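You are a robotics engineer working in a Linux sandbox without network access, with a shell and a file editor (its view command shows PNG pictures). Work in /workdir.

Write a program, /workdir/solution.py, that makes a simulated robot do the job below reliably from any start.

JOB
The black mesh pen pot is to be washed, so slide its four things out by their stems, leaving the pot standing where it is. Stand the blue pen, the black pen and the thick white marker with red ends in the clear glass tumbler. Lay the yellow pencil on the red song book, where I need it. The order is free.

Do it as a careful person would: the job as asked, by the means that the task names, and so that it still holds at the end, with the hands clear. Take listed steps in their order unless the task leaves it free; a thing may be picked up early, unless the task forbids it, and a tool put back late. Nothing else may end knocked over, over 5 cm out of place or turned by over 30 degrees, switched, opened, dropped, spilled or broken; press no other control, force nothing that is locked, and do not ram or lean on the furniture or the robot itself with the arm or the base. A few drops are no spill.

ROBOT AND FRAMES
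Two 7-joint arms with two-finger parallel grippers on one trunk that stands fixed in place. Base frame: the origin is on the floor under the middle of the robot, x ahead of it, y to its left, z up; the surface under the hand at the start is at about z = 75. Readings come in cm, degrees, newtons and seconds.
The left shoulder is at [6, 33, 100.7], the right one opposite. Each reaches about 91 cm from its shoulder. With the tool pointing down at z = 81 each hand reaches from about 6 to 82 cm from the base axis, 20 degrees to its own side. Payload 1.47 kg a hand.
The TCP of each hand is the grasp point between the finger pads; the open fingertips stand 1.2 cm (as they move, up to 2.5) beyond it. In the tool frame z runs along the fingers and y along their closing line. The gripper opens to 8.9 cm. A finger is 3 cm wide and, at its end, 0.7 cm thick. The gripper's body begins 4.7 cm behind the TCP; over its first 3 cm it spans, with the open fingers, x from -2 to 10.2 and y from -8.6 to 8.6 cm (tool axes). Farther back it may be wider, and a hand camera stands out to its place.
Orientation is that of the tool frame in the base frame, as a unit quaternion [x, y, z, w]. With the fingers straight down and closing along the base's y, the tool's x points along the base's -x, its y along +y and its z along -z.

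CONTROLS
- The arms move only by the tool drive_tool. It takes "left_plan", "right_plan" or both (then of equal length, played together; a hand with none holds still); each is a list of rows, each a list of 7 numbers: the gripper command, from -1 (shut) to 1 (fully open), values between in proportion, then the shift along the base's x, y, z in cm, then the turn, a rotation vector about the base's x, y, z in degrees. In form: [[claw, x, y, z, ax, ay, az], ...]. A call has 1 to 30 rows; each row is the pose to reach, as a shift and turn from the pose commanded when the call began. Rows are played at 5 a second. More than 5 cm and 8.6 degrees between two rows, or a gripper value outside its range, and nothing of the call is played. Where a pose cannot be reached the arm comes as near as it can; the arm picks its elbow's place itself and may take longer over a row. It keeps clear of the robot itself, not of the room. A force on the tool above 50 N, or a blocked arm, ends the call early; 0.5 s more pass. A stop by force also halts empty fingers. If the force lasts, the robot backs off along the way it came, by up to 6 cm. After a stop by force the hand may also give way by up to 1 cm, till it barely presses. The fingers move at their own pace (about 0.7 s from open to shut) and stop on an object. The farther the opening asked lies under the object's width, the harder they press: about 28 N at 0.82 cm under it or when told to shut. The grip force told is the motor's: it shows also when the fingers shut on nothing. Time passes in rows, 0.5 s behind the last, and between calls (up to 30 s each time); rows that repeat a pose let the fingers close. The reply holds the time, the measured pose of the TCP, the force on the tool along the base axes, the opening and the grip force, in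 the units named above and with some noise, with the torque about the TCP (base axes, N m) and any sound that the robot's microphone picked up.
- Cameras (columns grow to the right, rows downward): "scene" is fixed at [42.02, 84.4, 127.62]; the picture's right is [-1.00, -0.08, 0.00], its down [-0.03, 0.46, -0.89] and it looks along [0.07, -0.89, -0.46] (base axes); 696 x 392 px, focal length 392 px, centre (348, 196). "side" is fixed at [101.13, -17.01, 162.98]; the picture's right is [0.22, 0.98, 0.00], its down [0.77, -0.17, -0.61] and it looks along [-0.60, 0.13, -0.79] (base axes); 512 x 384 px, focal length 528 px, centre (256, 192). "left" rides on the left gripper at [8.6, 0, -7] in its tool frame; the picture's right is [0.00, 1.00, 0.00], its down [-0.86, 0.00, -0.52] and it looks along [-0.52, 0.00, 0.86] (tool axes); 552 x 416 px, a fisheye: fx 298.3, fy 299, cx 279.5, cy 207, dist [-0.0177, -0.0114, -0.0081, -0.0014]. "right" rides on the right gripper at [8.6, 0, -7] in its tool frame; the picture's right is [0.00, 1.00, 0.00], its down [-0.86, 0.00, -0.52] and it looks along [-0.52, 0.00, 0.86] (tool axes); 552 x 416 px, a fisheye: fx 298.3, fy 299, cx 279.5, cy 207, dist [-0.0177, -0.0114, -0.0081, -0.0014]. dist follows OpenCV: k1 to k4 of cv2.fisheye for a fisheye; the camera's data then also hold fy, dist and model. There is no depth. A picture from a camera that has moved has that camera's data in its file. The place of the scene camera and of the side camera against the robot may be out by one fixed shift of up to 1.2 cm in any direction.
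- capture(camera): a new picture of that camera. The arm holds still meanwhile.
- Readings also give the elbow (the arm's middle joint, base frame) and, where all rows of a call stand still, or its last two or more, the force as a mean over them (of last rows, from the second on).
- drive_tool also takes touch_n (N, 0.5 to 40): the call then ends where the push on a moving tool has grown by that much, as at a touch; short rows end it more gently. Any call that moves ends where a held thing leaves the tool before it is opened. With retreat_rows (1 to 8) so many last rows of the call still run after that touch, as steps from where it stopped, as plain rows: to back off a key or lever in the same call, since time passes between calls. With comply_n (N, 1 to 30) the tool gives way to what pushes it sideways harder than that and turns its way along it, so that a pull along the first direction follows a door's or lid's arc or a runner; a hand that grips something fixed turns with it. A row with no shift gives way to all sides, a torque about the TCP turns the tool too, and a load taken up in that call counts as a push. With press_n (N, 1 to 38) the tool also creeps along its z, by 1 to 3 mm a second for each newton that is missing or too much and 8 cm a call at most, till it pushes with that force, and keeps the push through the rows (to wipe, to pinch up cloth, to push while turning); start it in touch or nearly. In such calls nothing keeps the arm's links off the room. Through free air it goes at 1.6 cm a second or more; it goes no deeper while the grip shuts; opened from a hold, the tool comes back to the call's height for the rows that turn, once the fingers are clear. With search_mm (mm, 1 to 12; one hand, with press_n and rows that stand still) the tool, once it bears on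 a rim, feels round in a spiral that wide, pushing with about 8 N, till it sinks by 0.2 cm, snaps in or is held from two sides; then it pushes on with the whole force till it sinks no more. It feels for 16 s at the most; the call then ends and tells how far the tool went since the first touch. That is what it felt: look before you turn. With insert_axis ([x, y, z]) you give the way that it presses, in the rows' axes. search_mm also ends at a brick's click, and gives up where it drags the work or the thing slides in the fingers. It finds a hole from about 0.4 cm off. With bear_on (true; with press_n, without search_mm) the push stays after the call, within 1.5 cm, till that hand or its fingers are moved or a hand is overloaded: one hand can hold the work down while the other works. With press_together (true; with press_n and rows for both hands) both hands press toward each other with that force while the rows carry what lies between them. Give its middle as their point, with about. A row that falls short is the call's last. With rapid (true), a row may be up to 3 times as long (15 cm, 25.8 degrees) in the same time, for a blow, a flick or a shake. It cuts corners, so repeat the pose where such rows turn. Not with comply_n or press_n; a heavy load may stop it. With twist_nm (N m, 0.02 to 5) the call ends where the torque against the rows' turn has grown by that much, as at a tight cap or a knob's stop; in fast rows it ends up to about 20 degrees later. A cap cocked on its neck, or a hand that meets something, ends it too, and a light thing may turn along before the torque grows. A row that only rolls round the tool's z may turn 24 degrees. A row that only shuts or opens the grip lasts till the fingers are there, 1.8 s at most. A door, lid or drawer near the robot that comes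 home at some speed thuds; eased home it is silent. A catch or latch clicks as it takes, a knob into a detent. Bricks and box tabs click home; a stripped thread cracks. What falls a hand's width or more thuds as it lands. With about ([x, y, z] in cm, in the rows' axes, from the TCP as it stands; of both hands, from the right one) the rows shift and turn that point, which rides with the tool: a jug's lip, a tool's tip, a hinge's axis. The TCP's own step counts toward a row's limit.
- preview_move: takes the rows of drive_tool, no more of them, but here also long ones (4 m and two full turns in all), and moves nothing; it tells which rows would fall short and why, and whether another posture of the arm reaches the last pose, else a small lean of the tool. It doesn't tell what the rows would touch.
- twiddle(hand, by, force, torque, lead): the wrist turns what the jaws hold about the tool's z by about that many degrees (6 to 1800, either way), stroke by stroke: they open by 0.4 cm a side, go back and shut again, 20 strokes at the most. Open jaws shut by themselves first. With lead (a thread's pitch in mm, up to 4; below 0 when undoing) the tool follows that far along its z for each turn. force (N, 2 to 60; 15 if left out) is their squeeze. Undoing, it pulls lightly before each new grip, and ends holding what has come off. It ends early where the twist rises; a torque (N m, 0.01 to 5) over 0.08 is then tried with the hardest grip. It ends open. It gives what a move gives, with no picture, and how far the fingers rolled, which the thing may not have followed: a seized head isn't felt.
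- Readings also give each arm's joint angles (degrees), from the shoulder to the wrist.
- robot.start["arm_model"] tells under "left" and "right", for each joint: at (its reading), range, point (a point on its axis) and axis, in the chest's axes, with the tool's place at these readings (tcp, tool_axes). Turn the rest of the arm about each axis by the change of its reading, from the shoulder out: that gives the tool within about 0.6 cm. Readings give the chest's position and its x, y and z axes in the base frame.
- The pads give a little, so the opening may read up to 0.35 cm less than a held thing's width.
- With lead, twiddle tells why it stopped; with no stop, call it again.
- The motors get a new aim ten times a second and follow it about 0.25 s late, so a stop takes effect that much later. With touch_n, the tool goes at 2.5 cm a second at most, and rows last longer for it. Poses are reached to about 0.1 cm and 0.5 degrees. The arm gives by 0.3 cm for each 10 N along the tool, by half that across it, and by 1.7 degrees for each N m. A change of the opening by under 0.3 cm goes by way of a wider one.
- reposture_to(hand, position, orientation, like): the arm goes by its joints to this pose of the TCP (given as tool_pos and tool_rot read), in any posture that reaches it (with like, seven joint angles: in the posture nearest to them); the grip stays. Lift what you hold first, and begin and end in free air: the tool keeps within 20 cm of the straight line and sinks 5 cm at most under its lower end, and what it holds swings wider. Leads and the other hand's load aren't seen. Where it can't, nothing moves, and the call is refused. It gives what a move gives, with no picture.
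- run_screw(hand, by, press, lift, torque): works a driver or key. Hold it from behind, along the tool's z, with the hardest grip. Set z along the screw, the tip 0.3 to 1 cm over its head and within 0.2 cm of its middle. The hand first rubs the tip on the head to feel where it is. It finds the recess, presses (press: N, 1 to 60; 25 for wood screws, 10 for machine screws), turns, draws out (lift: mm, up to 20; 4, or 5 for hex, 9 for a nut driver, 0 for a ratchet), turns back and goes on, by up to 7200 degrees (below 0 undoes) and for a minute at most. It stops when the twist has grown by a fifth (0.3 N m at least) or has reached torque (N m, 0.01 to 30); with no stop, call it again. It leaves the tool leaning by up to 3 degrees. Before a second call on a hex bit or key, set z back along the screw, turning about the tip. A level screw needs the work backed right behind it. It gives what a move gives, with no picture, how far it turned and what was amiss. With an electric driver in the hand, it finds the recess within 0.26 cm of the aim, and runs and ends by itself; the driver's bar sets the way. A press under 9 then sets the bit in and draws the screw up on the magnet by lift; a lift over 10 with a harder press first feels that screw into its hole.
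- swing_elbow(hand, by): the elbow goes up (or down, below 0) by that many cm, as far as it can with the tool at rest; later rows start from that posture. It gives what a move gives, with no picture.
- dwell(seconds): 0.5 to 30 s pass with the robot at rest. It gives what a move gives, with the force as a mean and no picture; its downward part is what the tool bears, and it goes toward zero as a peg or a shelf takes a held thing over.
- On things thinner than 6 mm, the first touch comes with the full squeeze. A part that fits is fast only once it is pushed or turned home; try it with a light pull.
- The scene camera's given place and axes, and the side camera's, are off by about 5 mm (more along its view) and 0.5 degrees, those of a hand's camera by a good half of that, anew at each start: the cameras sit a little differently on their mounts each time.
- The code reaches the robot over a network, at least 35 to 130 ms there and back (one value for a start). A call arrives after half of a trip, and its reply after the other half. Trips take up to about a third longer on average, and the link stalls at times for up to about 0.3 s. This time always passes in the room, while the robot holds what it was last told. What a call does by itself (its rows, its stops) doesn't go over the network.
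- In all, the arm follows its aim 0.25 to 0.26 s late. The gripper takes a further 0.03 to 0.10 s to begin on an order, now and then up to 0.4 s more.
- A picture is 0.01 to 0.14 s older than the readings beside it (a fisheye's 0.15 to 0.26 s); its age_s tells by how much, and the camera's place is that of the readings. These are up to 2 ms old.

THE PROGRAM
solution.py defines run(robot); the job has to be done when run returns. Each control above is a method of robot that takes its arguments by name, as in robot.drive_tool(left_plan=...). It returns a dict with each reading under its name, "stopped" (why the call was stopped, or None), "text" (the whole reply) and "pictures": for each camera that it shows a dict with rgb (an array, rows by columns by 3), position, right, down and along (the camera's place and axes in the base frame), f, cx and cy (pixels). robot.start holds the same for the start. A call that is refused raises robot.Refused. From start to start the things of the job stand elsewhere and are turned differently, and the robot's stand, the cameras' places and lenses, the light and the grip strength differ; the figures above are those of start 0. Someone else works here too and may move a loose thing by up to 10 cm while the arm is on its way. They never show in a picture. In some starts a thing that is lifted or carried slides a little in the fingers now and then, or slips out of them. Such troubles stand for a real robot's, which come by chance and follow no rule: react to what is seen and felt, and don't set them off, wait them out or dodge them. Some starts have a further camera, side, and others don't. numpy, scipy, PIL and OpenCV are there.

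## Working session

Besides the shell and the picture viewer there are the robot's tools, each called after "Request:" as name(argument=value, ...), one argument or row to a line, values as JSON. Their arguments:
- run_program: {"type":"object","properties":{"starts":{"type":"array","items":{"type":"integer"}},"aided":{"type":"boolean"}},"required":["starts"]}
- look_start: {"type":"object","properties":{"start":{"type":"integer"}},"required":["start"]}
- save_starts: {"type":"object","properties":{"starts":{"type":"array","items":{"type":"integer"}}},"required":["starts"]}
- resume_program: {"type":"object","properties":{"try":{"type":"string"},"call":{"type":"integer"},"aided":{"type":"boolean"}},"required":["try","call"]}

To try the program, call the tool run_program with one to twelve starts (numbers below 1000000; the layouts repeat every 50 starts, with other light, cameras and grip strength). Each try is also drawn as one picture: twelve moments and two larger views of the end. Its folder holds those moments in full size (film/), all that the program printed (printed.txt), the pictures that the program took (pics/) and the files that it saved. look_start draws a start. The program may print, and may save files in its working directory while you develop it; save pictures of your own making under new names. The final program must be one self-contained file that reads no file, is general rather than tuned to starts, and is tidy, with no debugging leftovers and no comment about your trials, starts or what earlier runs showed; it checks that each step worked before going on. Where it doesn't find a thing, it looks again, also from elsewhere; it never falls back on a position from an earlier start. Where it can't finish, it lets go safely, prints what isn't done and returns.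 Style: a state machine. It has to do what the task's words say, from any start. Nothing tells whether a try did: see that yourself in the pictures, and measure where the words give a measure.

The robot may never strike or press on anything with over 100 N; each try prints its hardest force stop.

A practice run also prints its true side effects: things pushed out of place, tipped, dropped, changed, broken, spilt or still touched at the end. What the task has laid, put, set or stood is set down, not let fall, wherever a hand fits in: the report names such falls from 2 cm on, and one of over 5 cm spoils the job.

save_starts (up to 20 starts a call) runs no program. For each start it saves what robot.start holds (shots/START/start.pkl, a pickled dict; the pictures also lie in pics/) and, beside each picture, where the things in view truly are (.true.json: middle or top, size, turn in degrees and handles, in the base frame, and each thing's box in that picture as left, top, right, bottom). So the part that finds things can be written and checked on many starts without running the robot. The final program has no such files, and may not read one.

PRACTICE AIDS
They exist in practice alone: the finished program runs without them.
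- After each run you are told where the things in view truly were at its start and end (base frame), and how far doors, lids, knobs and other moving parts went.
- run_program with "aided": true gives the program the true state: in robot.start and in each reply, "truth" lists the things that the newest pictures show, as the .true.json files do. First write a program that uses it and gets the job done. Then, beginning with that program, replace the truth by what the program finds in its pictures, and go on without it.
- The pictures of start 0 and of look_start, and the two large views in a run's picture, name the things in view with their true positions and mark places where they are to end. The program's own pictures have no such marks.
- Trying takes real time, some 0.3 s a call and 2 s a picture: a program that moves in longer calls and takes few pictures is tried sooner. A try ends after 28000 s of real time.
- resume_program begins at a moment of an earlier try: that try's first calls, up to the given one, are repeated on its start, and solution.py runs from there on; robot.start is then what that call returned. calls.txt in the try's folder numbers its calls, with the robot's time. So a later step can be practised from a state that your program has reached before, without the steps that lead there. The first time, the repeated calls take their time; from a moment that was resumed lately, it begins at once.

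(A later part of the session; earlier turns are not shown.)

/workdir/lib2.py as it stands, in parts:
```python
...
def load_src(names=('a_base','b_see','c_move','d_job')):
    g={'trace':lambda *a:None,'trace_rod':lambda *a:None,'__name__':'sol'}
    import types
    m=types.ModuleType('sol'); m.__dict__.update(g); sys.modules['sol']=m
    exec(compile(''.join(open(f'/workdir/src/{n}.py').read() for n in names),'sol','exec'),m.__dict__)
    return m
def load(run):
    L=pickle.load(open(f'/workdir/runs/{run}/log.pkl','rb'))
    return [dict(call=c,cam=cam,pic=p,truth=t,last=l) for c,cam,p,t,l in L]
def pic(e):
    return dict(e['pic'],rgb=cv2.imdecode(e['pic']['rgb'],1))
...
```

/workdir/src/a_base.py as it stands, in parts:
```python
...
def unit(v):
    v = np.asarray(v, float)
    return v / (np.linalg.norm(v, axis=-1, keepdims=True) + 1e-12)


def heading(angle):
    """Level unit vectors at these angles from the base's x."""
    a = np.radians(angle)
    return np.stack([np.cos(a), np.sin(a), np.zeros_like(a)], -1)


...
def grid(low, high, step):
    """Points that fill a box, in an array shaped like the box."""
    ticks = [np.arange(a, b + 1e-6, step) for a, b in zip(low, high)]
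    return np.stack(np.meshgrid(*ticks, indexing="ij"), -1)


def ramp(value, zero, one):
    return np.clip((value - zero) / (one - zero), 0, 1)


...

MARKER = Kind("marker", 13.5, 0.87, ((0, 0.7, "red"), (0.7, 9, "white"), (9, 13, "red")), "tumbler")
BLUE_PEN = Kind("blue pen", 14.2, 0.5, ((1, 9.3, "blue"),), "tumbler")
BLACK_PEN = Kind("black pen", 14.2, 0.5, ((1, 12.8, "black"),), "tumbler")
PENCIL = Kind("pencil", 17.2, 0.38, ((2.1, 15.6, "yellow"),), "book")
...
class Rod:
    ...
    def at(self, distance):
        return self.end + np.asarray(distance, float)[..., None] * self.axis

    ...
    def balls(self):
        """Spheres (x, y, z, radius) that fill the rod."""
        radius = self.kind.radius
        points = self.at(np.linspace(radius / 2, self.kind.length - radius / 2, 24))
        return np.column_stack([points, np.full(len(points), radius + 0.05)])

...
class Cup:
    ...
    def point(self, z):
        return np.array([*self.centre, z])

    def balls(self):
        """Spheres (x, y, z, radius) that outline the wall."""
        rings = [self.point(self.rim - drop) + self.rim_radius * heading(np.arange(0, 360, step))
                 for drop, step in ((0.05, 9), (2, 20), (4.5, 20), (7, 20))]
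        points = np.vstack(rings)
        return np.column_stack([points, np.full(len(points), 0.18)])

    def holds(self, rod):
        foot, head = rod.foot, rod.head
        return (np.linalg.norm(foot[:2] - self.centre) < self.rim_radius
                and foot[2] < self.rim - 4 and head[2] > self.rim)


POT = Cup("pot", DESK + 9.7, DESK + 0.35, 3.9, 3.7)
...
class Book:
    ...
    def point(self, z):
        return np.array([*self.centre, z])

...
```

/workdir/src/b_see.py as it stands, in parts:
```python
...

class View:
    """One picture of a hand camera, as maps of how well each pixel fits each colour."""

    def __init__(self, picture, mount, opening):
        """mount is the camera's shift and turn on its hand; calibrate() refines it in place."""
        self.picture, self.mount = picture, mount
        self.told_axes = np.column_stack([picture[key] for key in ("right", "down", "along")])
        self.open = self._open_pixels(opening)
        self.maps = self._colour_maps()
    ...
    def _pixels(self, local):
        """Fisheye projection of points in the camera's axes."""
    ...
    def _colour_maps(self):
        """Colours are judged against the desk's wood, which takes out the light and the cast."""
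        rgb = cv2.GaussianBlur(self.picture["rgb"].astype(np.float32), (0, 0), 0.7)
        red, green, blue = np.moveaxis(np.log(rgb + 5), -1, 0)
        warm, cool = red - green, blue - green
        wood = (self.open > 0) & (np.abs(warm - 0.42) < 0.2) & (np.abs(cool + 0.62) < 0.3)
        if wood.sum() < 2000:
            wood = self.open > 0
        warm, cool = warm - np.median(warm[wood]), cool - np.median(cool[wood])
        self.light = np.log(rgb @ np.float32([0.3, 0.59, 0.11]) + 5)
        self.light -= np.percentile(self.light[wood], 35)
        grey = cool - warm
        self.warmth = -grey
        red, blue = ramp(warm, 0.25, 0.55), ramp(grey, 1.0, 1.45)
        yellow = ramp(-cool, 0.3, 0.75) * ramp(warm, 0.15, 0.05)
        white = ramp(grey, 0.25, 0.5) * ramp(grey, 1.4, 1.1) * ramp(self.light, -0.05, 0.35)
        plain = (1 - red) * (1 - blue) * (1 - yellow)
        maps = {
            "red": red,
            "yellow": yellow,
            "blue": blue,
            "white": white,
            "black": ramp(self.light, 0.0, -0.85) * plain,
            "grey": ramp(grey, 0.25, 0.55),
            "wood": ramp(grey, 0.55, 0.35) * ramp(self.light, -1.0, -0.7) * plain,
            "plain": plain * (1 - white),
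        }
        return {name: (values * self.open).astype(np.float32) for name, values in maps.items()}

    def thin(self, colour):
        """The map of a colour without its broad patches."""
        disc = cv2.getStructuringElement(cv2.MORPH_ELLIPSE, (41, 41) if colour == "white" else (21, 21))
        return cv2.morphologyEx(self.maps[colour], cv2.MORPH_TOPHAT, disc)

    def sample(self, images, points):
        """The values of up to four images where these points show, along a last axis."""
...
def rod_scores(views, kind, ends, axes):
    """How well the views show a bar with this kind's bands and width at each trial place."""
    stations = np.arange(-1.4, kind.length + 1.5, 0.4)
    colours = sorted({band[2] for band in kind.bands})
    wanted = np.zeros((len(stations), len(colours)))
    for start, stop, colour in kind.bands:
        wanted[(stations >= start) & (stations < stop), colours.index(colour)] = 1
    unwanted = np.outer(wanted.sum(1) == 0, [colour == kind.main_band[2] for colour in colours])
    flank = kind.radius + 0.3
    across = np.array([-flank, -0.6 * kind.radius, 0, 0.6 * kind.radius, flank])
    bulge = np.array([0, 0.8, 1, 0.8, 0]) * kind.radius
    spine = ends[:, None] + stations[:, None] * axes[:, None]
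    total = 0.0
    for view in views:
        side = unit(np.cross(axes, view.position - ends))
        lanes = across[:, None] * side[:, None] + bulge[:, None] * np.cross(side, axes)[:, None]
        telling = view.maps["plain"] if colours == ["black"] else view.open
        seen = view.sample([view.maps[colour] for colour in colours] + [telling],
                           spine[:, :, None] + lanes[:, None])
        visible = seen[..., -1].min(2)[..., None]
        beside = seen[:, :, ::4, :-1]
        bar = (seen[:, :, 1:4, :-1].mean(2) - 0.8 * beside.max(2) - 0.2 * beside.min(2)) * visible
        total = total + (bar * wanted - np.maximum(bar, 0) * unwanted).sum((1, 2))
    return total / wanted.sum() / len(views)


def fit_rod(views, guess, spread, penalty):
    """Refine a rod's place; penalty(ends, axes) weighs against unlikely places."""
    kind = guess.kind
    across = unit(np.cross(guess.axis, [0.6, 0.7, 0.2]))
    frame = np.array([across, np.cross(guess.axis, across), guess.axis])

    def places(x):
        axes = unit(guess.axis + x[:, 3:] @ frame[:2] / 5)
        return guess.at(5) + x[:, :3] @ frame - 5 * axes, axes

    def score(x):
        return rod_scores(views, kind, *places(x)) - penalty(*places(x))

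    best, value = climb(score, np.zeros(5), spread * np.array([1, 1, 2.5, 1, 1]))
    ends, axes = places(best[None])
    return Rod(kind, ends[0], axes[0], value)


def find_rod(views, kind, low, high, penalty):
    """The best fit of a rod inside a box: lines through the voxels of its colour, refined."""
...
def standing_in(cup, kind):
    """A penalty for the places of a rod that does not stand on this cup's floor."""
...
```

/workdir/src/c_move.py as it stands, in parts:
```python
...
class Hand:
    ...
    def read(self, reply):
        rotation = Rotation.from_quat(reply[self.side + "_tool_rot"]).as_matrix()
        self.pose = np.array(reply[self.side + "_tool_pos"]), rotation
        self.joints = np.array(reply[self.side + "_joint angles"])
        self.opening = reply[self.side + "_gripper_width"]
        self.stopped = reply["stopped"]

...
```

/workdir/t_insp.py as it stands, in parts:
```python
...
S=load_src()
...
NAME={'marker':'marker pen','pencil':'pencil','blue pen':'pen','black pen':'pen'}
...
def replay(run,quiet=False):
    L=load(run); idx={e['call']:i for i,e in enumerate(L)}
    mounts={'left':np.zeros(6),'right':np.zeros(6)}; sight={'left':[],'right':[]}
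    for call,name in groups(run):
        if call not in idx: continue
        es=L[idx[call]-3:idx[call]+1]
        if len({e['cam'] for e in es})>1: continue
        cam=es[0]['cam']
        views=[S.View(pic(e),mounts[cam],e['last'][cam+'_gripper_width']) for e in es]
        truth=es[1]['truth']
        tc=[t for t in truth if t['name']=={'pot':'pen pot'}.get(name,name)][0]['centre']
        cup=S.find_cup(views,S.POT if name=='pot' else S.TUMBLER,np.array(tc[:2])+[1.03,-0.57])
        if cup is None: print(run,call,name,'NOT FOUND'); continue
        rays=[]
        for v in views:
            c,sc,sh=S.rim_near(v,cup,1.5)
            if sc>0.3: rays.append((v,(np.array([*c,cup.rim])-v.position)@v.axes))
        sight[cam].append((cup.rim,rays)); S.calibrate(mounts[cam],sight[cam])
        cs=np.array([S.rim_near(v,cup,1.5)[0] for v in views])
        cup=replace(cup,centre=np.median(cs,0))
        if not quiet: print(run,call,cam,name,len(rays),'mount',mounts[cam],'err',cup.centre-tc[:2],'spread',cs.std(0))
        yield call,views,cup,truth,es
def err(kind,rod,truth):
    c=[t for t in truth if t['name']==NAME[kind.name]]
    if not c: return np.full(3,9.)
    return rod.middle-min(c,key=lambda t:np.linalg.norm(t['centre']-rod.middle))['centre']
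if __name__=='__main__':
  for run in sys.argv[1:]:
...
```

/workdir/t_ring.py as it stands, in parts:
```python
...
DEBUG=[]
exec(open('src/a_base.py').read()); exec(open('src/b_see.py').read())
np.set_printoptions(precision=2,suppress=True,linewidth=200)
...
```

```bash
cd /workdir && cat > t_px.py <<'EOF'
from t_insp import *
D={}
for run in sys.argv[2:]:
    L=load(run); idx={e['call']:i for i,e in enumerate(L)}
    for call,views,cup,truth,es in replay(run,True):
        nxt=L[idx[call]+1] if idx[call]+1<len(L) else None
        vs=list(views)
        if cup.name=='pot' and nxt and nxt['cam']==es[0]['cam']: vs.append(S.View(pic(nxt),views[0].mount,nxt['last'][nxt['cam']+'_gripper_width']))
        for kind in (S.BLUE_PEN,S.BLACK_PEN,S.PENCIL,S.MARKER):
            if not any(t['name']==NAME[kind.name] and np.linalg.norm(t['centre'][:2]-cup.centre)<5 for t in truth): continue
            rod=S.find_rod(views,kind,cup.point(75)-[9,9,0],cup.point(94)+[9,9,0],S.standing_in(cup,kind))
            if rod is None or np.linalg.norm(err(kind,rod,truth))>0.4 or rod.score<0.18: continue
            for k,v in enumerate(vs):
                rgb=cv2.GaussianBlur(v.picture['rgb'].astype(np.float32),(0,0),0.7)
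                pts=rod.at(np.arange(2.3,6.5,0.3)); side=S.unit(np.cross(rod.axis,v.position-rod.end))
                for tag,offs in (('on',(-0.4*kind.radius,0,0.4*kind.radius)),('off',(-kind.radius-0.35,kind.radius+0.35))):
                    for o in offs:
                        P=pts+o*side
                        a=v.sample([v.light,-v.warmth,v.open],P); b=v.sample([rgb[...,0],rgb[...,1],rgb[...,2]],P)
                        m=a[:,2]>0.99
                        D.setdefault((kind.name,tag,k==4),[]).append(np.column_stack([a[m,:2],b[m]]))
pickle.dump({k:np.vstack(v) for k,v in D.items()},open(sys.argv[1],'wb'))
EOF
(python3 t_px.py px1.pkl 006_start0 007_start1 007_start3 007_start6 & python3 t_px.py px2.pkl 007_start2 007_start4 007_start5; wait)
python3 - <<'EOF'
import pickle,numpy as np,cv2
np.set_printoptions(precision=2,suppress=True,linewidth=200)
A=pickle.load(open('px1.pkl','rb'));B=pickle.load(open('px2.pkl','rb'))
D={k:np.vstack([x[k] for x in (A,B) if k in x]) for k in set(A)|set(B)}
im=np.full((2*450,2*600,3),255,np.uint8)
for j,name in enumerate(('black pen','blue pen','marker','pencil')):
    ox,oy=600*(j%2),450*(j//2)
    def P(g,l): return (int(ox+200+g*130),int(oy+220-l*110))
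    for g in np.arange(-1.5,3.1,0.5):
        cv2.line(im,P(g,-2),P(g,1.9),(220,220,220)); cv2.putText(im,'%.1f'%g,P(g,-1.95),0,0.35,(0,0,0))
    for l in np.arange(-2,2,0.5):
        cv2.line(im,P(-1.5,l),P(3,l),(220,220,220)); cv2.putText(im,'%.1f'%l,P(-1.5,l),0,0.35,(0,0,0))
    for key,col in (((name,'off',False),(0,170,0)),((name,'on',False),(0,0,255)),((name,'on',True),(255,0,0))):
        for r in D.get(key,[]): cv2.circle(im,P(r[1],r[0]),0,col,1)
    cv2.putText(im,name,(ox+40,oy+20),0,0.6,(0,0,0))
cv2.imwrite('v/a.png',im)
for k in sorted(D): print(k,len(D[k]),np.percentile(D[k],[10,50,90],axis=0).T.round(2).tolist())
EOF
```

```text
('black pen', 'off', False) 3000 [[-0.48, 0.23, 0.55], [-0.16, 0.05, 0.34], [39.63, 97.43, 139.04], [30.04, 64.87, 91.24], [14.34, 38.25, 53.4]]
('black pen', 'off', True) 594 [[-0.6, 0.06, 0.64], [-0.1, 0.15, 0.69], [34.51, 76.9, 136.45], [27.68, 52.63, 88.98], [16.71, 38.75, 58.47]]
('black pen', 'on', False) 4500 [[-1.16, -0.76, -0.29], [-0.1, 0.42, 0.61], [19.12, 28.0, 52.59], [13.11, 21.94, 36.17], [5.83, 14.99, 23.72]]
('black pen', 'on', True) 883 [[-1.0, -0.71, 0.12], [-0.14, 0.4, 0.61], [20.42, 31.67, 111.73], [15.15, 23.66, 46.89], [8.98, 16.26, 36.91]]
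('blue pen', 'off', False) 2880 [[-0.73, -0.11, 0.46], [-0.24, 0.06, 0.6], [30.82, 70.41, 123.08], [21.51, 47.57, 85.26], [12.35, 26.29, 52.28]]
('blue pen', 'off', True) 370 [[-0.68, -0.24, 0.51], [-0.15, 0.03, 0.47], [33.36, 59.09, 129.63], [22.55, 40.54, 85.04], [12.26, 23.49, 48.24]]
('blue pen', 'on', False) 4320 [[-0.6, -0.21, 0.01], [0.72, 1.46, 1.64], [25.27, 36.78, 53.15], [28.25, 45.08, 57.89], [34.76, 63.1, 86.76]]
('blue pen', 'on', True) 566 [[-0.61, -0.21, -0.04], [0.56, 1.51, 1.65], [27.44, 34.03, 55.0], [29.99, 43.97, 58.04], [36.15, 65.56, 80.36]]
('marker', 'off', False) 3360 [[-0.4, -0.07, 0.21], [-0.19, 0.02, 0.25], [47.52, 71.75, 98.65], [32.92, 49.03, 68.96], [15.0, 25.07, 42.24]]
('marker', 'off', True) 210 [[-0.8, -0.19, 0.35], [-0.17, -0.0, 0.2], [31.63, 58.45, 103.85], [21.98, 38.73, 70.79], [12.09, 19.31, 42.39]]
('marker', 'on', False) 5040 [[0.42, 0.78, 1.01], [0.48, 0.66, 0.74], [104.84, 141.0, 172.47], [88.05, 127.05, 156.94], [70.18, 106.97, 135.37]]
('marker', 'on', True) 315 [[0.69, 0.91, 1.02], [0.52, 0.69, 0.72], [123.94, 149.57, 174.73], [103.02, 135.73, 157.94], [84.88, 116.66, 133.57]]
('pencil', 'off', False) 4080 [[-0.73, 0.37, 0.6], [-0.04, 0.03, 0.48], [28.51, 114.03, 146.93], [22.16, 75.06, 95.46], [14.17, 44.0, 55.47]]
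('pencil', 'off', True) 730 [[-0.61, 0.24, 0.84], [-0.03, 0.23, 0.64], [30.98, 78.74, 140.79], [24.91, 59.01, 96.58], [15.86, 41.06, 70.66]]
('pencil', 'on', False) 6120 [[0.16, 0.53, 0.76], [-1.14, -0.87, -0.25], [86.16, 132.17, 167.47], [61.05, 97.84, 125.78], [10.46, 18.74, 28.87]]
('pencil', 'on', True) 1072 [[-0.22, 0.45, 1.05], [-1.19, -0.77, 0.12], [54.48, 117.09, 161.93], [38.68, 84.91, 120.51], [7.4, 18.88, 38.78]]
```

View /workdir/v/a.png

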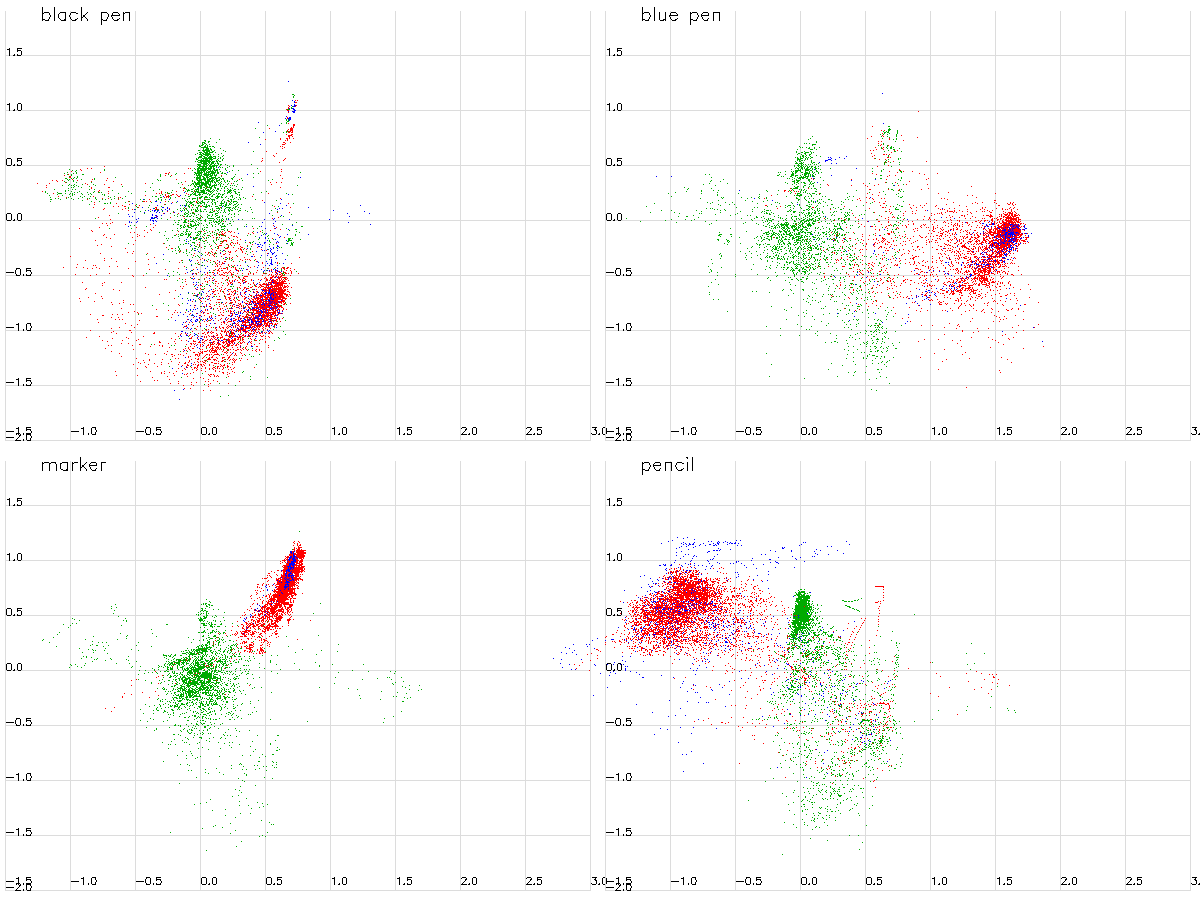

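```bash
cd /workdir && python3 - <<'EOF'
s=open('src/b_see.py').read()
s=s.replace("ramp(grey, 1.0, 1.45)","ramp(grey, 0.8, 1.25)").replace("ramp(grey, 1.4, 1.1)","ramp(grey, 1.2, 0.95)")
s=s.replace('''        maps = {
            "red": red,''','''        black = ramp(grey - self.light, 0.4, 1.15) * plain * self.open
        maps = {
            "red": red,''')
s=s.replace('''"black": ramp(self.light, 0.0, -0.85) * plain,''','''"black": black,''')
s=s.replace('''"plain": plain * (1 - white),''','''"plain": plain * (1 - white) * ramp(broad(black, 31), 0.8, 0.4),''')
s=s.replace('''        disc = cv2.getStructuringElement(cv2.MORPH_ELLIPSE, (41, 41) if colour == "white" else (21, 21))
        return cv2.morphologyEx(self.maps[colour], cv2.MORPH_TOPHAT, disc)
''','''        return self.maps[colour] - broad(self.maps[colour], 41 if colour == "white" else 25)
''')
s=s.replace('''class View:''','''def broad(image, width):
    """The patches of a map that are at least so many pixels wide."""
    return cv2.morphologyEx(image, cv2.MORPH_OPEN, cv2.getStructuringElement(cv2.MORPH_ELLIPSE, (width, width)))


class View:''')
open('src/b_see.py','w').write(s)
s=open('src/a_base.py').read()
s=s.replace('((0, 0.7, "red"), (0.7, 9, "white"), (9, 13, "red"))','((0, 0.6, "red"), (0.6, 8.8, "white"), (8.8, 12.8, "red"))')
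s=s.replace('((1, 9.3, "blue"),)','((0.8, 9.1, "blue"),)').replace('((1, 12.8, "black"),)','((0.85, 12.7, "black"),)')
open('src/a_base.py','w').write(s)
EOF
cat > t_cache.py <<'EOF'
from t_insp import *
out=[]
for run in sys.argv[2:]:
    for call,views,cup,truth,es in replay(run,True):
        out.append((run,call,es,views[0].mount.copy(),cup.name,cup.centre,truth))
pickle.dump(out,open(sys.argv[1],'wb'))
EOF
(python3 t_cache.py c1.pkl 006_start0 007_start1 007_start3 007_start6 & python3 t_cache.py c2.pkl 007_start2 007_start4 007_start5; wait)
cat > t_black.py <<'EOF'
from t_insp import *
for run,call,es,mount,name,centre,truth in pickle.load(open(sys.argv[1],'rb')):
    views=[S.View(pic(e),mount,e['last'][e['cam']+'_gripper_width']) for e in es]
    cup=replace(S.POT if name=='pot' else S.TUMBLER,centre=centre)
    kind=S.BLACK_PEN
    n=sum(t['name']=='pen' and np.linalg.norm(t['centre'][:2]-centre)<5 for t in truth)
    blue=S.find_rod(views,S.BLUE_PEN,cup.point(75)-[9,9,0],cup.point(94)+[9,9,0],S.standing_in(cup,S.BLUE_PEN))
    present=n-(blue is not None and blue.score>0.25)>0
    rod=S.find_rod(views,kind,cup.point(75)-[9,9,0],cup.point(94)+[9,9,0],S.standing_in(cup,kind))
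    print('IN ' if present else 'abs',name,'%.2f'%rod.score,run,call,err(kind,rod,truth) if present else '',rod.axis,'blue %.2f'%blue.score if blue else '')
EOF
(python3 t_black.py c1.pkl > o1.txt & python3 t_black.py c2.pkl > o2.txt; wait); cat o1.txt o2.txt | sort
```

```text
IN  pot 0.14 007_start2 544 [-0.23 -0.12 -0.12] [-0.1  -0.08 -0.99] blue 0.69
IN  pot 0.15 007_start2 595 [0.32 0.16 0.1 ] [-0.09 -0.51  0.86] blue 0.60
IN  pot 0.16 006_start0 22 [ 0.1   0.75 -0.06] [-0.04  0.05 -1.  ] blue 0.67
IN  pot 0.17 007_start4 22 [-0.42 -0.64  0.06] [-0.17 -0.17 -0.97] blue 0.70
IN  pot 0.17 007_start5 215 [-2.29  1.12  0.68] [ 0.13  0.4  -0.91] blue 0.07
IN  pot 0.19 007_start1 22 [0.53 0.6  0.71] [ 0.01 -0.06  1.  ] blue 0.74
IN  pot 0.19 007_start6 22 [-0.21  0.16 -0.06] [-0.09 -0.02 -1.  ] blue 0.71
IN  pot 0.24 007_start2 647 [ 0.59 -0.27  0.1 ] [ 0.   -0.55  0.84] blue 0.00
IN  pot 0.24 007_start4 137 [0.97 0.45 0.64] [-0.33 -0.17 -0.93] blue -0.00
IN  pot 0.24 007_start5 22 [-0.    0.05  0.21] [-0.1  -0.06 -0.99] blue 0.71
IN  pot 0.25 007_start3 21 [ 0.47  0.51 -0.04] [-0.    0.05 -1.  ] blue 0.71
IN  pot 0.25 007_start4 118 [0.32 0.28 0.18] [-0.48 -0.17 -0.86] blue -0.00
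IN  pot 0.26 007_start2 679 [ 0.55 -0.04 -0.18] [ 0.01 -0.55  0.84] blue -0.00
IN  pot 0.26 007_start2 690 [ 0.26 -0.34  0.27] [ 0.07  0.51 -0.86] blue 0.00
IN  pot 0.27 007_start2 659 [ 0.44  0.07 -0.02] [-0.02 -0.51  0.86] blue -0.00
IN  pot 0.40 006_start0 57 [-0.26  0.13  0.25] [-0.05 -0.06 -1.  ] blue 0.68
IN  pot 0.41 007_start5 181 [ 0.02 -0.18  0.13] [ 0.01 -0.04 -1.  ] blue 0.01
IN  pot 0.41 007_start6 55 [-0.26 -0.02 -0.01] [-0.1  -0.06 -0.99] blue 0.70
IN  pot 0.42 007_start6 100 [-0.2  -0.07  0.06] [-0.09 -0.01 -1.  ] blue -0.00
IN  pot 0.44 006_start0 90 [-0.24  0.09  0.01] [-0.08 -0.06 -1.  ] blue -0.00
IN  pot 0.44 007_start1 55 [-0.   -0.09  0.17] [-0.07 -0.06 -1.  ] blue 0.71
IN  pot 0.44 007_start4 56 [ 0.04 -0.02  0.18] [-0.08 -0.05 -1.  ] blue 0.69
IN  pot 0.44 007_start6 87 [-0.2  -0.07 -0.03] [-0.1 -0.  -1. ] blue -0.00
IN  pot 0.46 007_start5 55 [0.04 0.09 0.2 ] [-0.09 -0.05 -0.99] blue 0.71
IN  pot 0.47 007_start3 54 [-0.16 -0.14 -0.03] [-0.1  -0.04 -0.99] blue 0.73
IN  pot 0.47 007_start3 86 [-0.06 -0.19  0.04] [-0.09 -0.03 -1.  ] blue -0.00
IN  pot 0.49 007_start4 89 [ 0.03 -0.03  0.05] [-0.09 -0.05 -1.  ] blue -0.00
IN  pot 0.49 007_start5 87 [0.08 0.07 0.24] [-0.08 -0.05 -1.  ] blue -0.00
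IN  pot 0.50 007_start1 89 [-0.   -0.03  0.08] [-0.09 -0.05 -1.  ] blue 0.00
IN  pot 0.50 007_start6 114 [-0.15 -0.01  0.2 ] [-0.1  -0.02 -0.99] blue -0.00
IN  pot 0.55 007_start5 134 [-0.03  0.12  0.34] [-0.03 -0.04 -1.  ] blue 0.00
IN  pot 0.55 007_start6 149 [-0.2  -0.05 -0.08] [-0.1  -0.01 -0.99] blue -0.00
IN  tumbler 0.36 007_start5 237 [ 0.35 -0.2  -0.11] [ 0.17  0.11 -0.98] blue 0.76
IN  tumbler 0.54 007_start6 175 [-0.18 -0.15  0.02] [-0.22  0.05 -0.97] blue 0.68
IN  tumbler 0.56 007_start3 110 [ 0.13 -0.13  0.07] [-0.13 -0.11 -0.99] blue 0.68
IN  tumbler 0.60 006_start0 114 [-0.24  0.1   0.11] [-0.19 -0.03 -0.98] blue 0.67
IN  tumbler 0.65 007_start1 115 [0.04 0.   0.15] [-0.16  0.03 -0.99] blue 0.77
abs pot 0.09 007_start3 167  [0.01 0.37 0.93] blue -0.00
abs pot 0.10 006_start0 125  [ 0.32  0.07 -0.95] blue -0.00
abs pot 0.10 007_start3 121  [0.03 0.42 0.91] blue -0.00
abs pot 0.15 007_start1 125  [ 0.37 -0.39 -0.84] blue -0.00
abs tumbler 0.00 006_start0 48  [-0.52  0.3  -0.8 ] blue -0.00
abs tumbler 0.00 007_start1 46  [0.34 0.01 0.94] blue -0.43
abs tumbler 0.00 007_start6 46  [-0.43  0.25 -0.87] blue -0.00
abs tumbler 0.02 007_start2 637  [ 0.53 -0.21 -0.82] blue 0.59
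abs tumbler 0.03 007_start5 46  [-0.07 -0.42 -0.9 ] blue 0.02
abs tumbler 0.04 007_start2 618  [-0.52  0.12  0.85] blue 0.59
abs tumbler 0.05 007_start2 628  [-0.57  0.05  0.82] blue 0.63
abs tumbler 0.07 007_start4 46  [-0.34 -0.4   0.85] blue -0.00
abs tumbler 0.08 007_start2 568  [ 0.4  -0.34 -0.85] blue -0.00
abs tumbler 0.08 007_start2 577  [-0.4  -0.06  0.92] blue 0.00
abs tumbler 0.08 007_start2 586  [ 0.44  0.15 -0.88] blue -0.00
abs tumbler 0.08 007_start6 78  [ 0.4  -0.27 -0.88] blue 0.69
abs tumbler 0.11 007_start1 80  [ 0.42 -0.35 -0.84] blue 0.73
abs tumbler 0.12 006_start0 80  [-0.09  0.04  1.  ] blue 0.67
abs tumbler 0.12 007_start3 45  [-0.51 -0.1   0.85] blue -0.26
abs tumbler 0.13 007_start5 78  [-0.13  0.02  0.99] blue 0.76
abs tumbler 0.15 007_start3 77  [-0.07  0.12 -0.99] blue 0.67
abs tumbler 0.22 007_start4 79  [-0.24  0.06  0.97] blue 0.70
abs tumbler 0.23 007_start4 127  [ 0.27  0.36 -0.89] blue 0.69
```

```bash
cd /workdir && cat > t_dbg.py <<'EOF'
from t_insp import *
want=[tuple(a.split(':')) for a in sys.argv[1:]]
rows=[]
C=pickle.load(open('c1.pkl','rb'))+pickle.load(open('c2.pkl','rb'))
for run,call,es,mount,name,centre,truth in C:
    if (run[-1],str(call)) not in want: continue
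    views=[S.View(pic(e),mount,e['last'][e['cam']+'_gripper_width']) for e in es]
    cup=replace(S.POT if name=='pot' else S.TUMBLER,centre=centre)
    kind=S.BLACK_PEN
    if hasattr(S.View,'discount'):
        for v in views: v.discount(cup,[])
    rod=S.find_rod(views,kind,cup.point(75)-[9,9,0],cup.point(94)+[9,9,0],S.standing_in(cup,kind))
    print(run,call,rod)
    row=[]
    for v in views:
        im=np.clip(v.picture['rgb'][...,::-1]*1.6,0,255).astype(np.uint8)
        m=np.dstack([v.maps['black']*255,v.maps['black']*255,np.maximum(v.maps['black'],1-v.maps['plain'])*255]).astype(np.uint8)
        m[...,0]=np.where(v.maps['plain']<0.5,m[...,0]//3,m[...,0]); m[...,1]=m[...,0]
        px=v._pixels((rod.ends-v.position)@v.axes).astype(int)
        cv2.line(m,tuple(px[0]),tuple(px[1]),(0,255,0),1); cv2.circle(m,tuple(px[0]),2,(0,255,0),-1)
        row+= [im[110:300,195:365],m[110:300,195:365]]
    rows.append(np.hstack(row))
cv2.imwrite('v/a.png',np.vstack(rows))
EOF
python3 t_dbg.py 2:595 2:647 5:215 4:118 4:127 && echo ok
```

```text
007_start2 595 Rod(kind=Kind(name='black pen', length=14.2, radius=0.5, bands=((0.85, 12.7, 'black'),), goal='tumbler'), end=array([61.05, -3.98, 87.51]), axis=array([ 0.09,  0.51, -0.86]), score=0.14886405925415824)
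007_start2 647 Rod(kind=Kind(name='black pen', length=14.2, radius=0.5, bands=((0.85, 12.7, 'black'),), goal='tumbler'), end=array([62.3 ,  3.32, 75.34]), axis=array([ 0.  , -0.55,  0.84]), score=0.2419304869078049)
007_start4 118 Rod(kind=Kind(name='black pen', length=14.2, radius=0.5, bands=((0.85, 12.7, 'black'),), goal='tumbler'), end=array([57.54,  0.15, 75.35]), axis=array([0.45, 0.13, 0.88]), score=0.25315510602138813)
007_start4 127 Rod(kind=Kind(name='black pen', length=14.2, radius=0.5, bands=((0.85, 12.7, 'black'),), goal='tumbler'), end=array([ 42.36, -15.62,  88.67]), axis=array([ 0.27,  0.36, -0.89]), score=0.23231191487436692)
007_start5 215 Rod(kind=Kind(name='black pen', length=14.2, radius=0.5, bands=((0.85, 12.7, 'black'),), goal='tumbler'), end=array([58.59,  3.39, 75.35]), axis=array([-0.19, -0.4 ,  0.9 ]), score=0.18629676032430775)
ok
```

View /workdir/v/a.png

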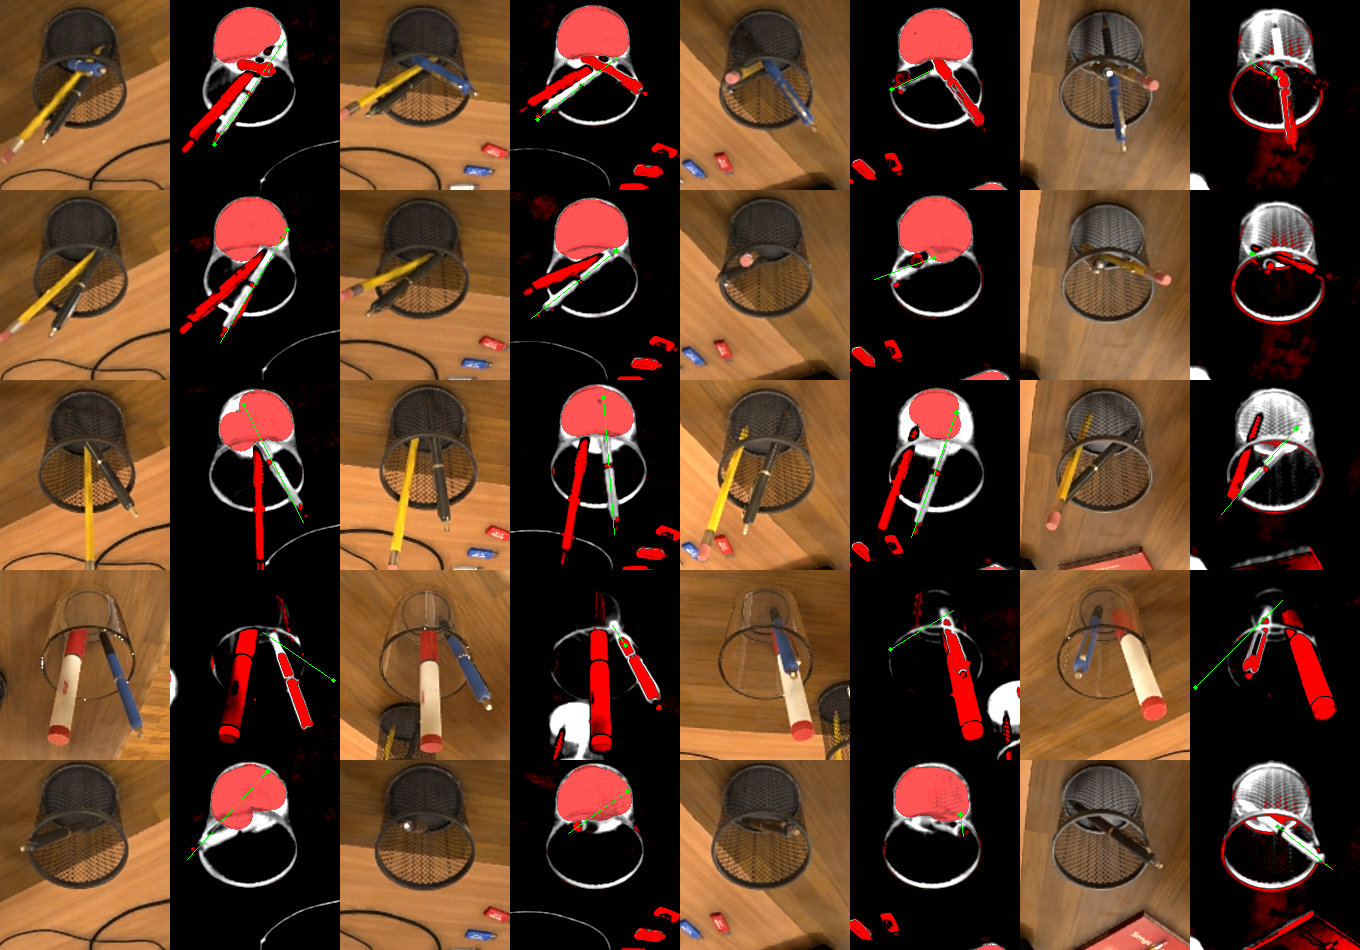

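```bash
cd /workdir && python3 - <<'EOF'
s=open('src/b_see.py').read()
s=s.replace('''"plain": plain * (1 - white) * ramp(broad(black, 31), 0.8, 0.4),''','''"plain": plain * (1 - white),''')
s=s.replace('''        black = ramp(grey - self.light, 0.4, 1.15) * plain * self.open
''','').replace('''"black": black,''','''"black": ramp(grey - self.light, 0.4, 1.15) * plain,''')
s=s.replace('''        return self.maps[colour] - broad(self.maps[colour], 41 if colour == "white" else 25)
''','''        disc = cv2.getStructuringElement(cv2.MORPH_ELLIPSE, (41, 41) if colour == "white" else (25, 25))
        return cv2.morphologyEx(self.maps[colour], cv2.MORPH_TOPHAT, disc)

    def discount(self, balls):
        """Take the pixels that these spheres cover out of the evidence for or against black."""
        local = (balls[:, :3] - self.position) @ self.axes
        sizes = self.picture["f"] * balls[:, 3] / np.linalg.norm(local, axis=1)
        for pixel, size in zip(np.rint(self._pixels(local)).astype(int).tolist(), sizes):
            for name in ("black", "plain"):
                cv2.circle(self.maps[name], pixel, int(size + 1), 0, -1)
''')
a=s.index("def broad("); b=s.index("class View:")
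s=s[:a]+s[b:]
a=s.index("    total = 0.0\n    for view in views:\n        side"); b=s.index("def fit_rod(")
s=s[:a]+'''    total = 0.0
    for view in views:
        side = np.cross(axes, unit(view.position - spine[:, len(stations) // 2]))
        broadside, side = np.linalg.norm(side, axis=1), unit(side)
        lanes = across[:, None] * side[:, None] + bulge[:, None] * np.cross(side, axes)[:, None]
        telling = view.maps["plain"] if colours == ["black"] else view.open
        seen = view.sample([view.maps[colour] for colour in colours] + [telling],
                           spine[:, :, None] + lanes[:, None])
        visible = seen[:, :, 1:4, -1:].min(2)
        beside = seen[:, :, ::4, :-1]
        bar = seen[:, :, 1:4, :-1].mean(2) - 0.8 * beside.max(2) - 0.2 * beside.min(2)
        evidence = ((bar - 0.2) * wanted - np.maximum(bar, 0) * unwanted) * visible
        total = total + evidence.sum((1, 2)) * ramp(broadside, 0.1, 0.6)
    return total / wanted.sum() / len(views)


'''+s[b:]
open('src/b_see.py','w').write(s)
s=open('src/a_base.py').read()
s=s.replace('''    def holds(self, rod):
        foot, head''','''    def dark_parts(self):
        """Spheres that cover the rim and, of the pot, also the floor."""
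        rim = self.point(self.rim) + self.rim_radius * heading(np.arange(0, 360, 3))
        if self.name != POT.name:
            return spheres(rim, 0.1)
        floor = grid([-4, -4, 0], [4, 4, 0], 0.4).reshape(-1, 3)
        floor = floor[np.linalg.norm(floor, axis=1) < self.floor_radius + 0.1]
        return spheres(np.vstack([rim, self.point(self.floor) + floor]), 0.24)

    def holds(self, rod):
        foot, head''')
s=s.replace('''def ramp(value''','''def spheres(points, radius):
    """Rows of (x, y, z, radius)."""
    return np.column_stack([points, np.full(len(points), radius)])


def ramp(value''')
s=s.replace('''        points = self.at(np.linspace(radius / 2, self.kind.length - radius / 2, 24))
        return np.column_stack([points, np.full(len(points), radius + 0.05)])''','''        return spheres(self.at(np.linspace(radius / 2, self.kind.length - radius / 2, 24)), radius + 0.05)''')
s=s.replace('''        points = np.vstack(rings)
        return np.column_stack([points, np.full(len(points), 0.18)])''','''        return spheres(np.vstack(rings), 0.18)''')
open('src/a_base.py','w').write(s)
EOF
cat > t_black.py <<'EOF'
from t_insp import *
def fit_all(views,cup,truth):
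    out={}
    for t in truth:
        if t['name'] in ('pen pot','tumbler'):
            c=replace(S.POT if t['name']=='pen pot' else S.TUMBLER,centre=np.array(t['centre'][:2]))
            if c.name==cup.name: c=cup
            for v in views: v.discount(c.dark_parts())
    for kind in (S.MARKER,S.BLUE_PEN,S.PENCIL,S.BLACK_PEN):
        rod=out[kind]=S.find_rod(views,kind,cup.point(75)-[9,9,0],cup.point(94)+[9,9,0],S.standing_in(cup,kind))
        if rod and rod.score>0.1 and kind is not S.BLACK_PEN:
            for v in views: v.discount(rod.balls())
    return out
if __name__=='__main__':
  for run,call,es,mount,name,centre,truth in pickle.load(open(sys.argv[1],'rb')):
    views=[S.View(pic(e),mount,e['last'][e['cam']+'_gripper_width']) for e in es]
    cup=replace(S.POT if name=='pot' else S.TUMBLER,centre=centre)
    kind=S.BLACK_PEN
    n=sum(t['name']=='pen' and np.linalg.norm(t['centre'][:2]-centre)<5 for t in truth)
    F=fit_all(views,cup,truth); blue=F[S.BLUE_PEN]; rod=F[kind]
    present=n-(blue is not None and blue.score>0.15)>0
    print('IN ' if present else 'abs',name,'%5.2f'%(rod.score if rod else -1),run[4:],call,err(kind,rod,truth) if present else '',*['%.2f'%F[k].score if F[k] else '-' for k in (S.MARKER,S.BLUE_PEN,S.PENCIL)])
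EOF
(python3 t_black.py c1.pkl > o1.txt & python3 t_black.py c2.pkl > o2.txt; wait); cat o1.txt o2.txt | sort
```

```text
IN  pot  0.12 start0 22 [-0.06  0.73 -0.02] 0.55 0.43 0.44
IN  pot  0.12 start2 647 [ 0.18 -0.16  0.3 ] -0.09 -0.17 0.24
IN  pot  0.12 start5 215 [-0.82  0.43  0.47] -0.08 -0.12 -0.12
IN  pot  0.14 start2 544 [-0.57 -0.17 -0.11] 0.55 0.45 0.43
IN  pot  0.14 start2 595 [ 0.14 -0.09  0.3 ] -0.10 0.32 0.19
IN  pot  0.14 start2 679 [ 0.22 -0.19  0.13] -0.10 -0.16 0.25
IN  pot  0.15 start2 659 [0.09 0.01 0.26] -0.11 -0.15 0.29
IN  pot  0.15 start4 137 [0.98 0.52 0.85] -0.11 -0.17 0.58
IN  pot  0.16 start4 22 [ 0.43  0.56 -0.06] 0.60 0.45 0.47
IN  pot  0.17 start6 22 [-0.58 -0.31  0.02] 0.57 0.47 0.46
IN  pot  0.18 start1 22 [0.53 0.61 0.09] 0.59 0.49 0.50
IN  pot  0.19 start4 118 [0.51 0.25 0.28] -0.12 -0.15 0.57
IN  pot  0.21 start3 21 [-0.4 -0.4 -0.1] 0.54 0.46 0.41
IN  pot  0.22 start2 690 [ 0.06 -0.22  0.22] -0.12 -0.14 0.40
IN  pot  0.22 start5 22 [-0.24 -0.19  0.04] 0.59 0.45 0.48
IN  pot  0.25 start0 57 [-0.19  0.11 -0.07] -0.08 0.43 0.46
IN  pot  0.29 start5 181 [ 0.01 -0.18  0.09] -0.13 -0.13 0.63
IN  pot  0.29 start6 100 [-0.2  -0.08  0.01] -0.08 -0.15 0.59
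IN  pot  0.30 start6 114 [-0.21 -0.03 -0.1 ] -0.12 -0.14 0.52
IN  pot  0.30 start6 87 [-0.23 -0.07 -0.09] -0.06 -0.20 0.57
IN  pot  0.31 start6 55 [-0.37 -0.01 -0.06] -0.11 0.45 0.46
IN  pot  0.32 start0 90 [-0.26  0.06 -0.1 ] -0.07 -0.20 0.55
IN  pot  0.33 start1 55 [-0.13 -0.07 -0.06] -0.11 0.47 0.51
IN  pot  0.33 start3 86 [-0.1  -0.15  0.22] -0.18 -0.18 0.56
IN  pot  0.33 start4 56 [-0.12 -0.03 -0.08] -0.11 0.44 0.50
IN  pot  0.34 start3 54 [-0.38 -0.2  -0.09] -0.11 0.48 0.45
IN  pot  0.35 start4 89 [ 0.05 -0.04  0.06] -0.12 -0.17 0.58
IN  pot  0.35 start5 87 [0.07 0.06 0.19] -0.06 -0.12 0.61
IN  pot  0.37 start1 89 [ 0.02 -0.    0.11] -0.07 -0.14 0.58
IN  pot  0.37 start5 55 [0.03 0.08 0.19] -0.10 0.46 0.52
IN  pot  0.40 start6 149 [-0.16 -0.04  0.07] -0.06 -0.17 -0.13
IN  pot  0.43 start5 134 [-0.03  0.1   0.12] -0.06 -0.12 0.62
IN  tumbler  0.22 start5 237 [0.05 0.35 0.3 ] 0.54 0.52 -0.21
IN  tumbler  0.34 start3 110 [ 0.14 -0.13  0.06] 0.45 0.46 -0.19
IN  tumbler  0.36 start6 175 [-0.17 -0.13 -0.  ] 0.48 0.40 -0.13
IN  tumbler  0.42 start0 114 [-0.3   0.09 -0.02] 0.52 0.42 -0.17
IN  tumbler  0.46 start1 115 [0.02 0.01 0.09] 0.47 0.51 -0.38
abs pot  0.01 start3 167  -0.13 -0.15 0.65
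abs pot -0.00 start0 125  -0.17 -0.18 0.66
abs pot -0.00 start1 125  -0.19 -0.17 0.67
abs pot -0.00 start3 121  -0.15 -0.16 0.65
abs tumbler -0.00 start2 568  0.64 -0.18 -0.18
abs tumbler -0.00 start2 577  0.63 -0.15 -0.20
abs tumbler -0.00 start2 628  0.51 0.33 -0.17
abs tumbler -0.00 start2 637  0.51 0.33 -0.19
abs tumbler -0.00 start4 127  0.52 0.42 -0.19
abs tumbler -0.00 start5 78  0.55 0.52 -0.17
abs tumbler -0.01 start0 80  0.53 0.42 -0.14
abs tumbler -0.01 start1 80  0.46 0.48 -0.13
abs tumbler -0.01 start4 46  0.62 -0.20 -0.20
abs tumbler -0.02 start0 48  0.59 -0.14 -0.13
abs tumbler -0.02 start4 79  0.50 0.42 -0.18
abs tumbler -0.03 start2 586  0.64 -0.20 -0.18
abs tumbler -0.06 start3 45  0.44 -0.51 -0.20
abs tumbler -0.08 start2 618  0.51 0.32 -0.19
abs tumbler -0.08 start5 46  0.53 -0.18 -0.17
abs tumbler -0.08 start6 78  0.48 0.41 -0.13
abs tumbler -0.09 start6 46  0.47 -0.31 -0.13
abs tumbler -0.10 start1 46  0.47 -0.35 -0.17
abs tumbler -0.13 start3 77  0.44 0.45 -0.14
```

```bash
cd /workdir && cat > t_desk.py <<'EOF'
from lib2 import *
S=load_src()
rows=[]
for run in ('007_start1','007_start5'):
    L=load(run)[:4]
    pts=S.grid([15,-70,75],[100,70,75],0.2)[:,:,0]
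    acc=0;w=0
    for e in L:
        p=pic(e); v=S.View(p,np.zeros(6),8.9)
        rgb=p['rgb'].astype(np.float32)
        s=v.sample([rgb[...,0],rgb[...,1],rgb[...,2],v.open],pts)
        ww=s[...,3:]/np.linalg.norm(pts-v.position,axis=-1,keepdims=True)**8*1e12
        acc=acc+s[...,:3]*ww; w=w+ww
    im=np.clip(acc/(w+1e-9)*1.4,0,255).astype(np.uint8)[::-1,::-1,::-1].copy()
    for x in range(20,100,10):
        r=int((100-x)/0.2); cv2.line(im,(0,r),(12,r),(0,255,255)); cv2.putText(im,str(x),(14,r+4),0,0.4,(0,255,255))
    for y in range(-60,70,20):
        c=int((70-y)/0.2); cv2.putText(im,str(y),(c-8,im.shape[0]-4),0,0.4,(0,255,255))
    rows.append(im)
cv2.imwrite('v/a.png',np.hstack(rows))
EOF
python3 t_desk.py && echo ok
```

```text
ok
```

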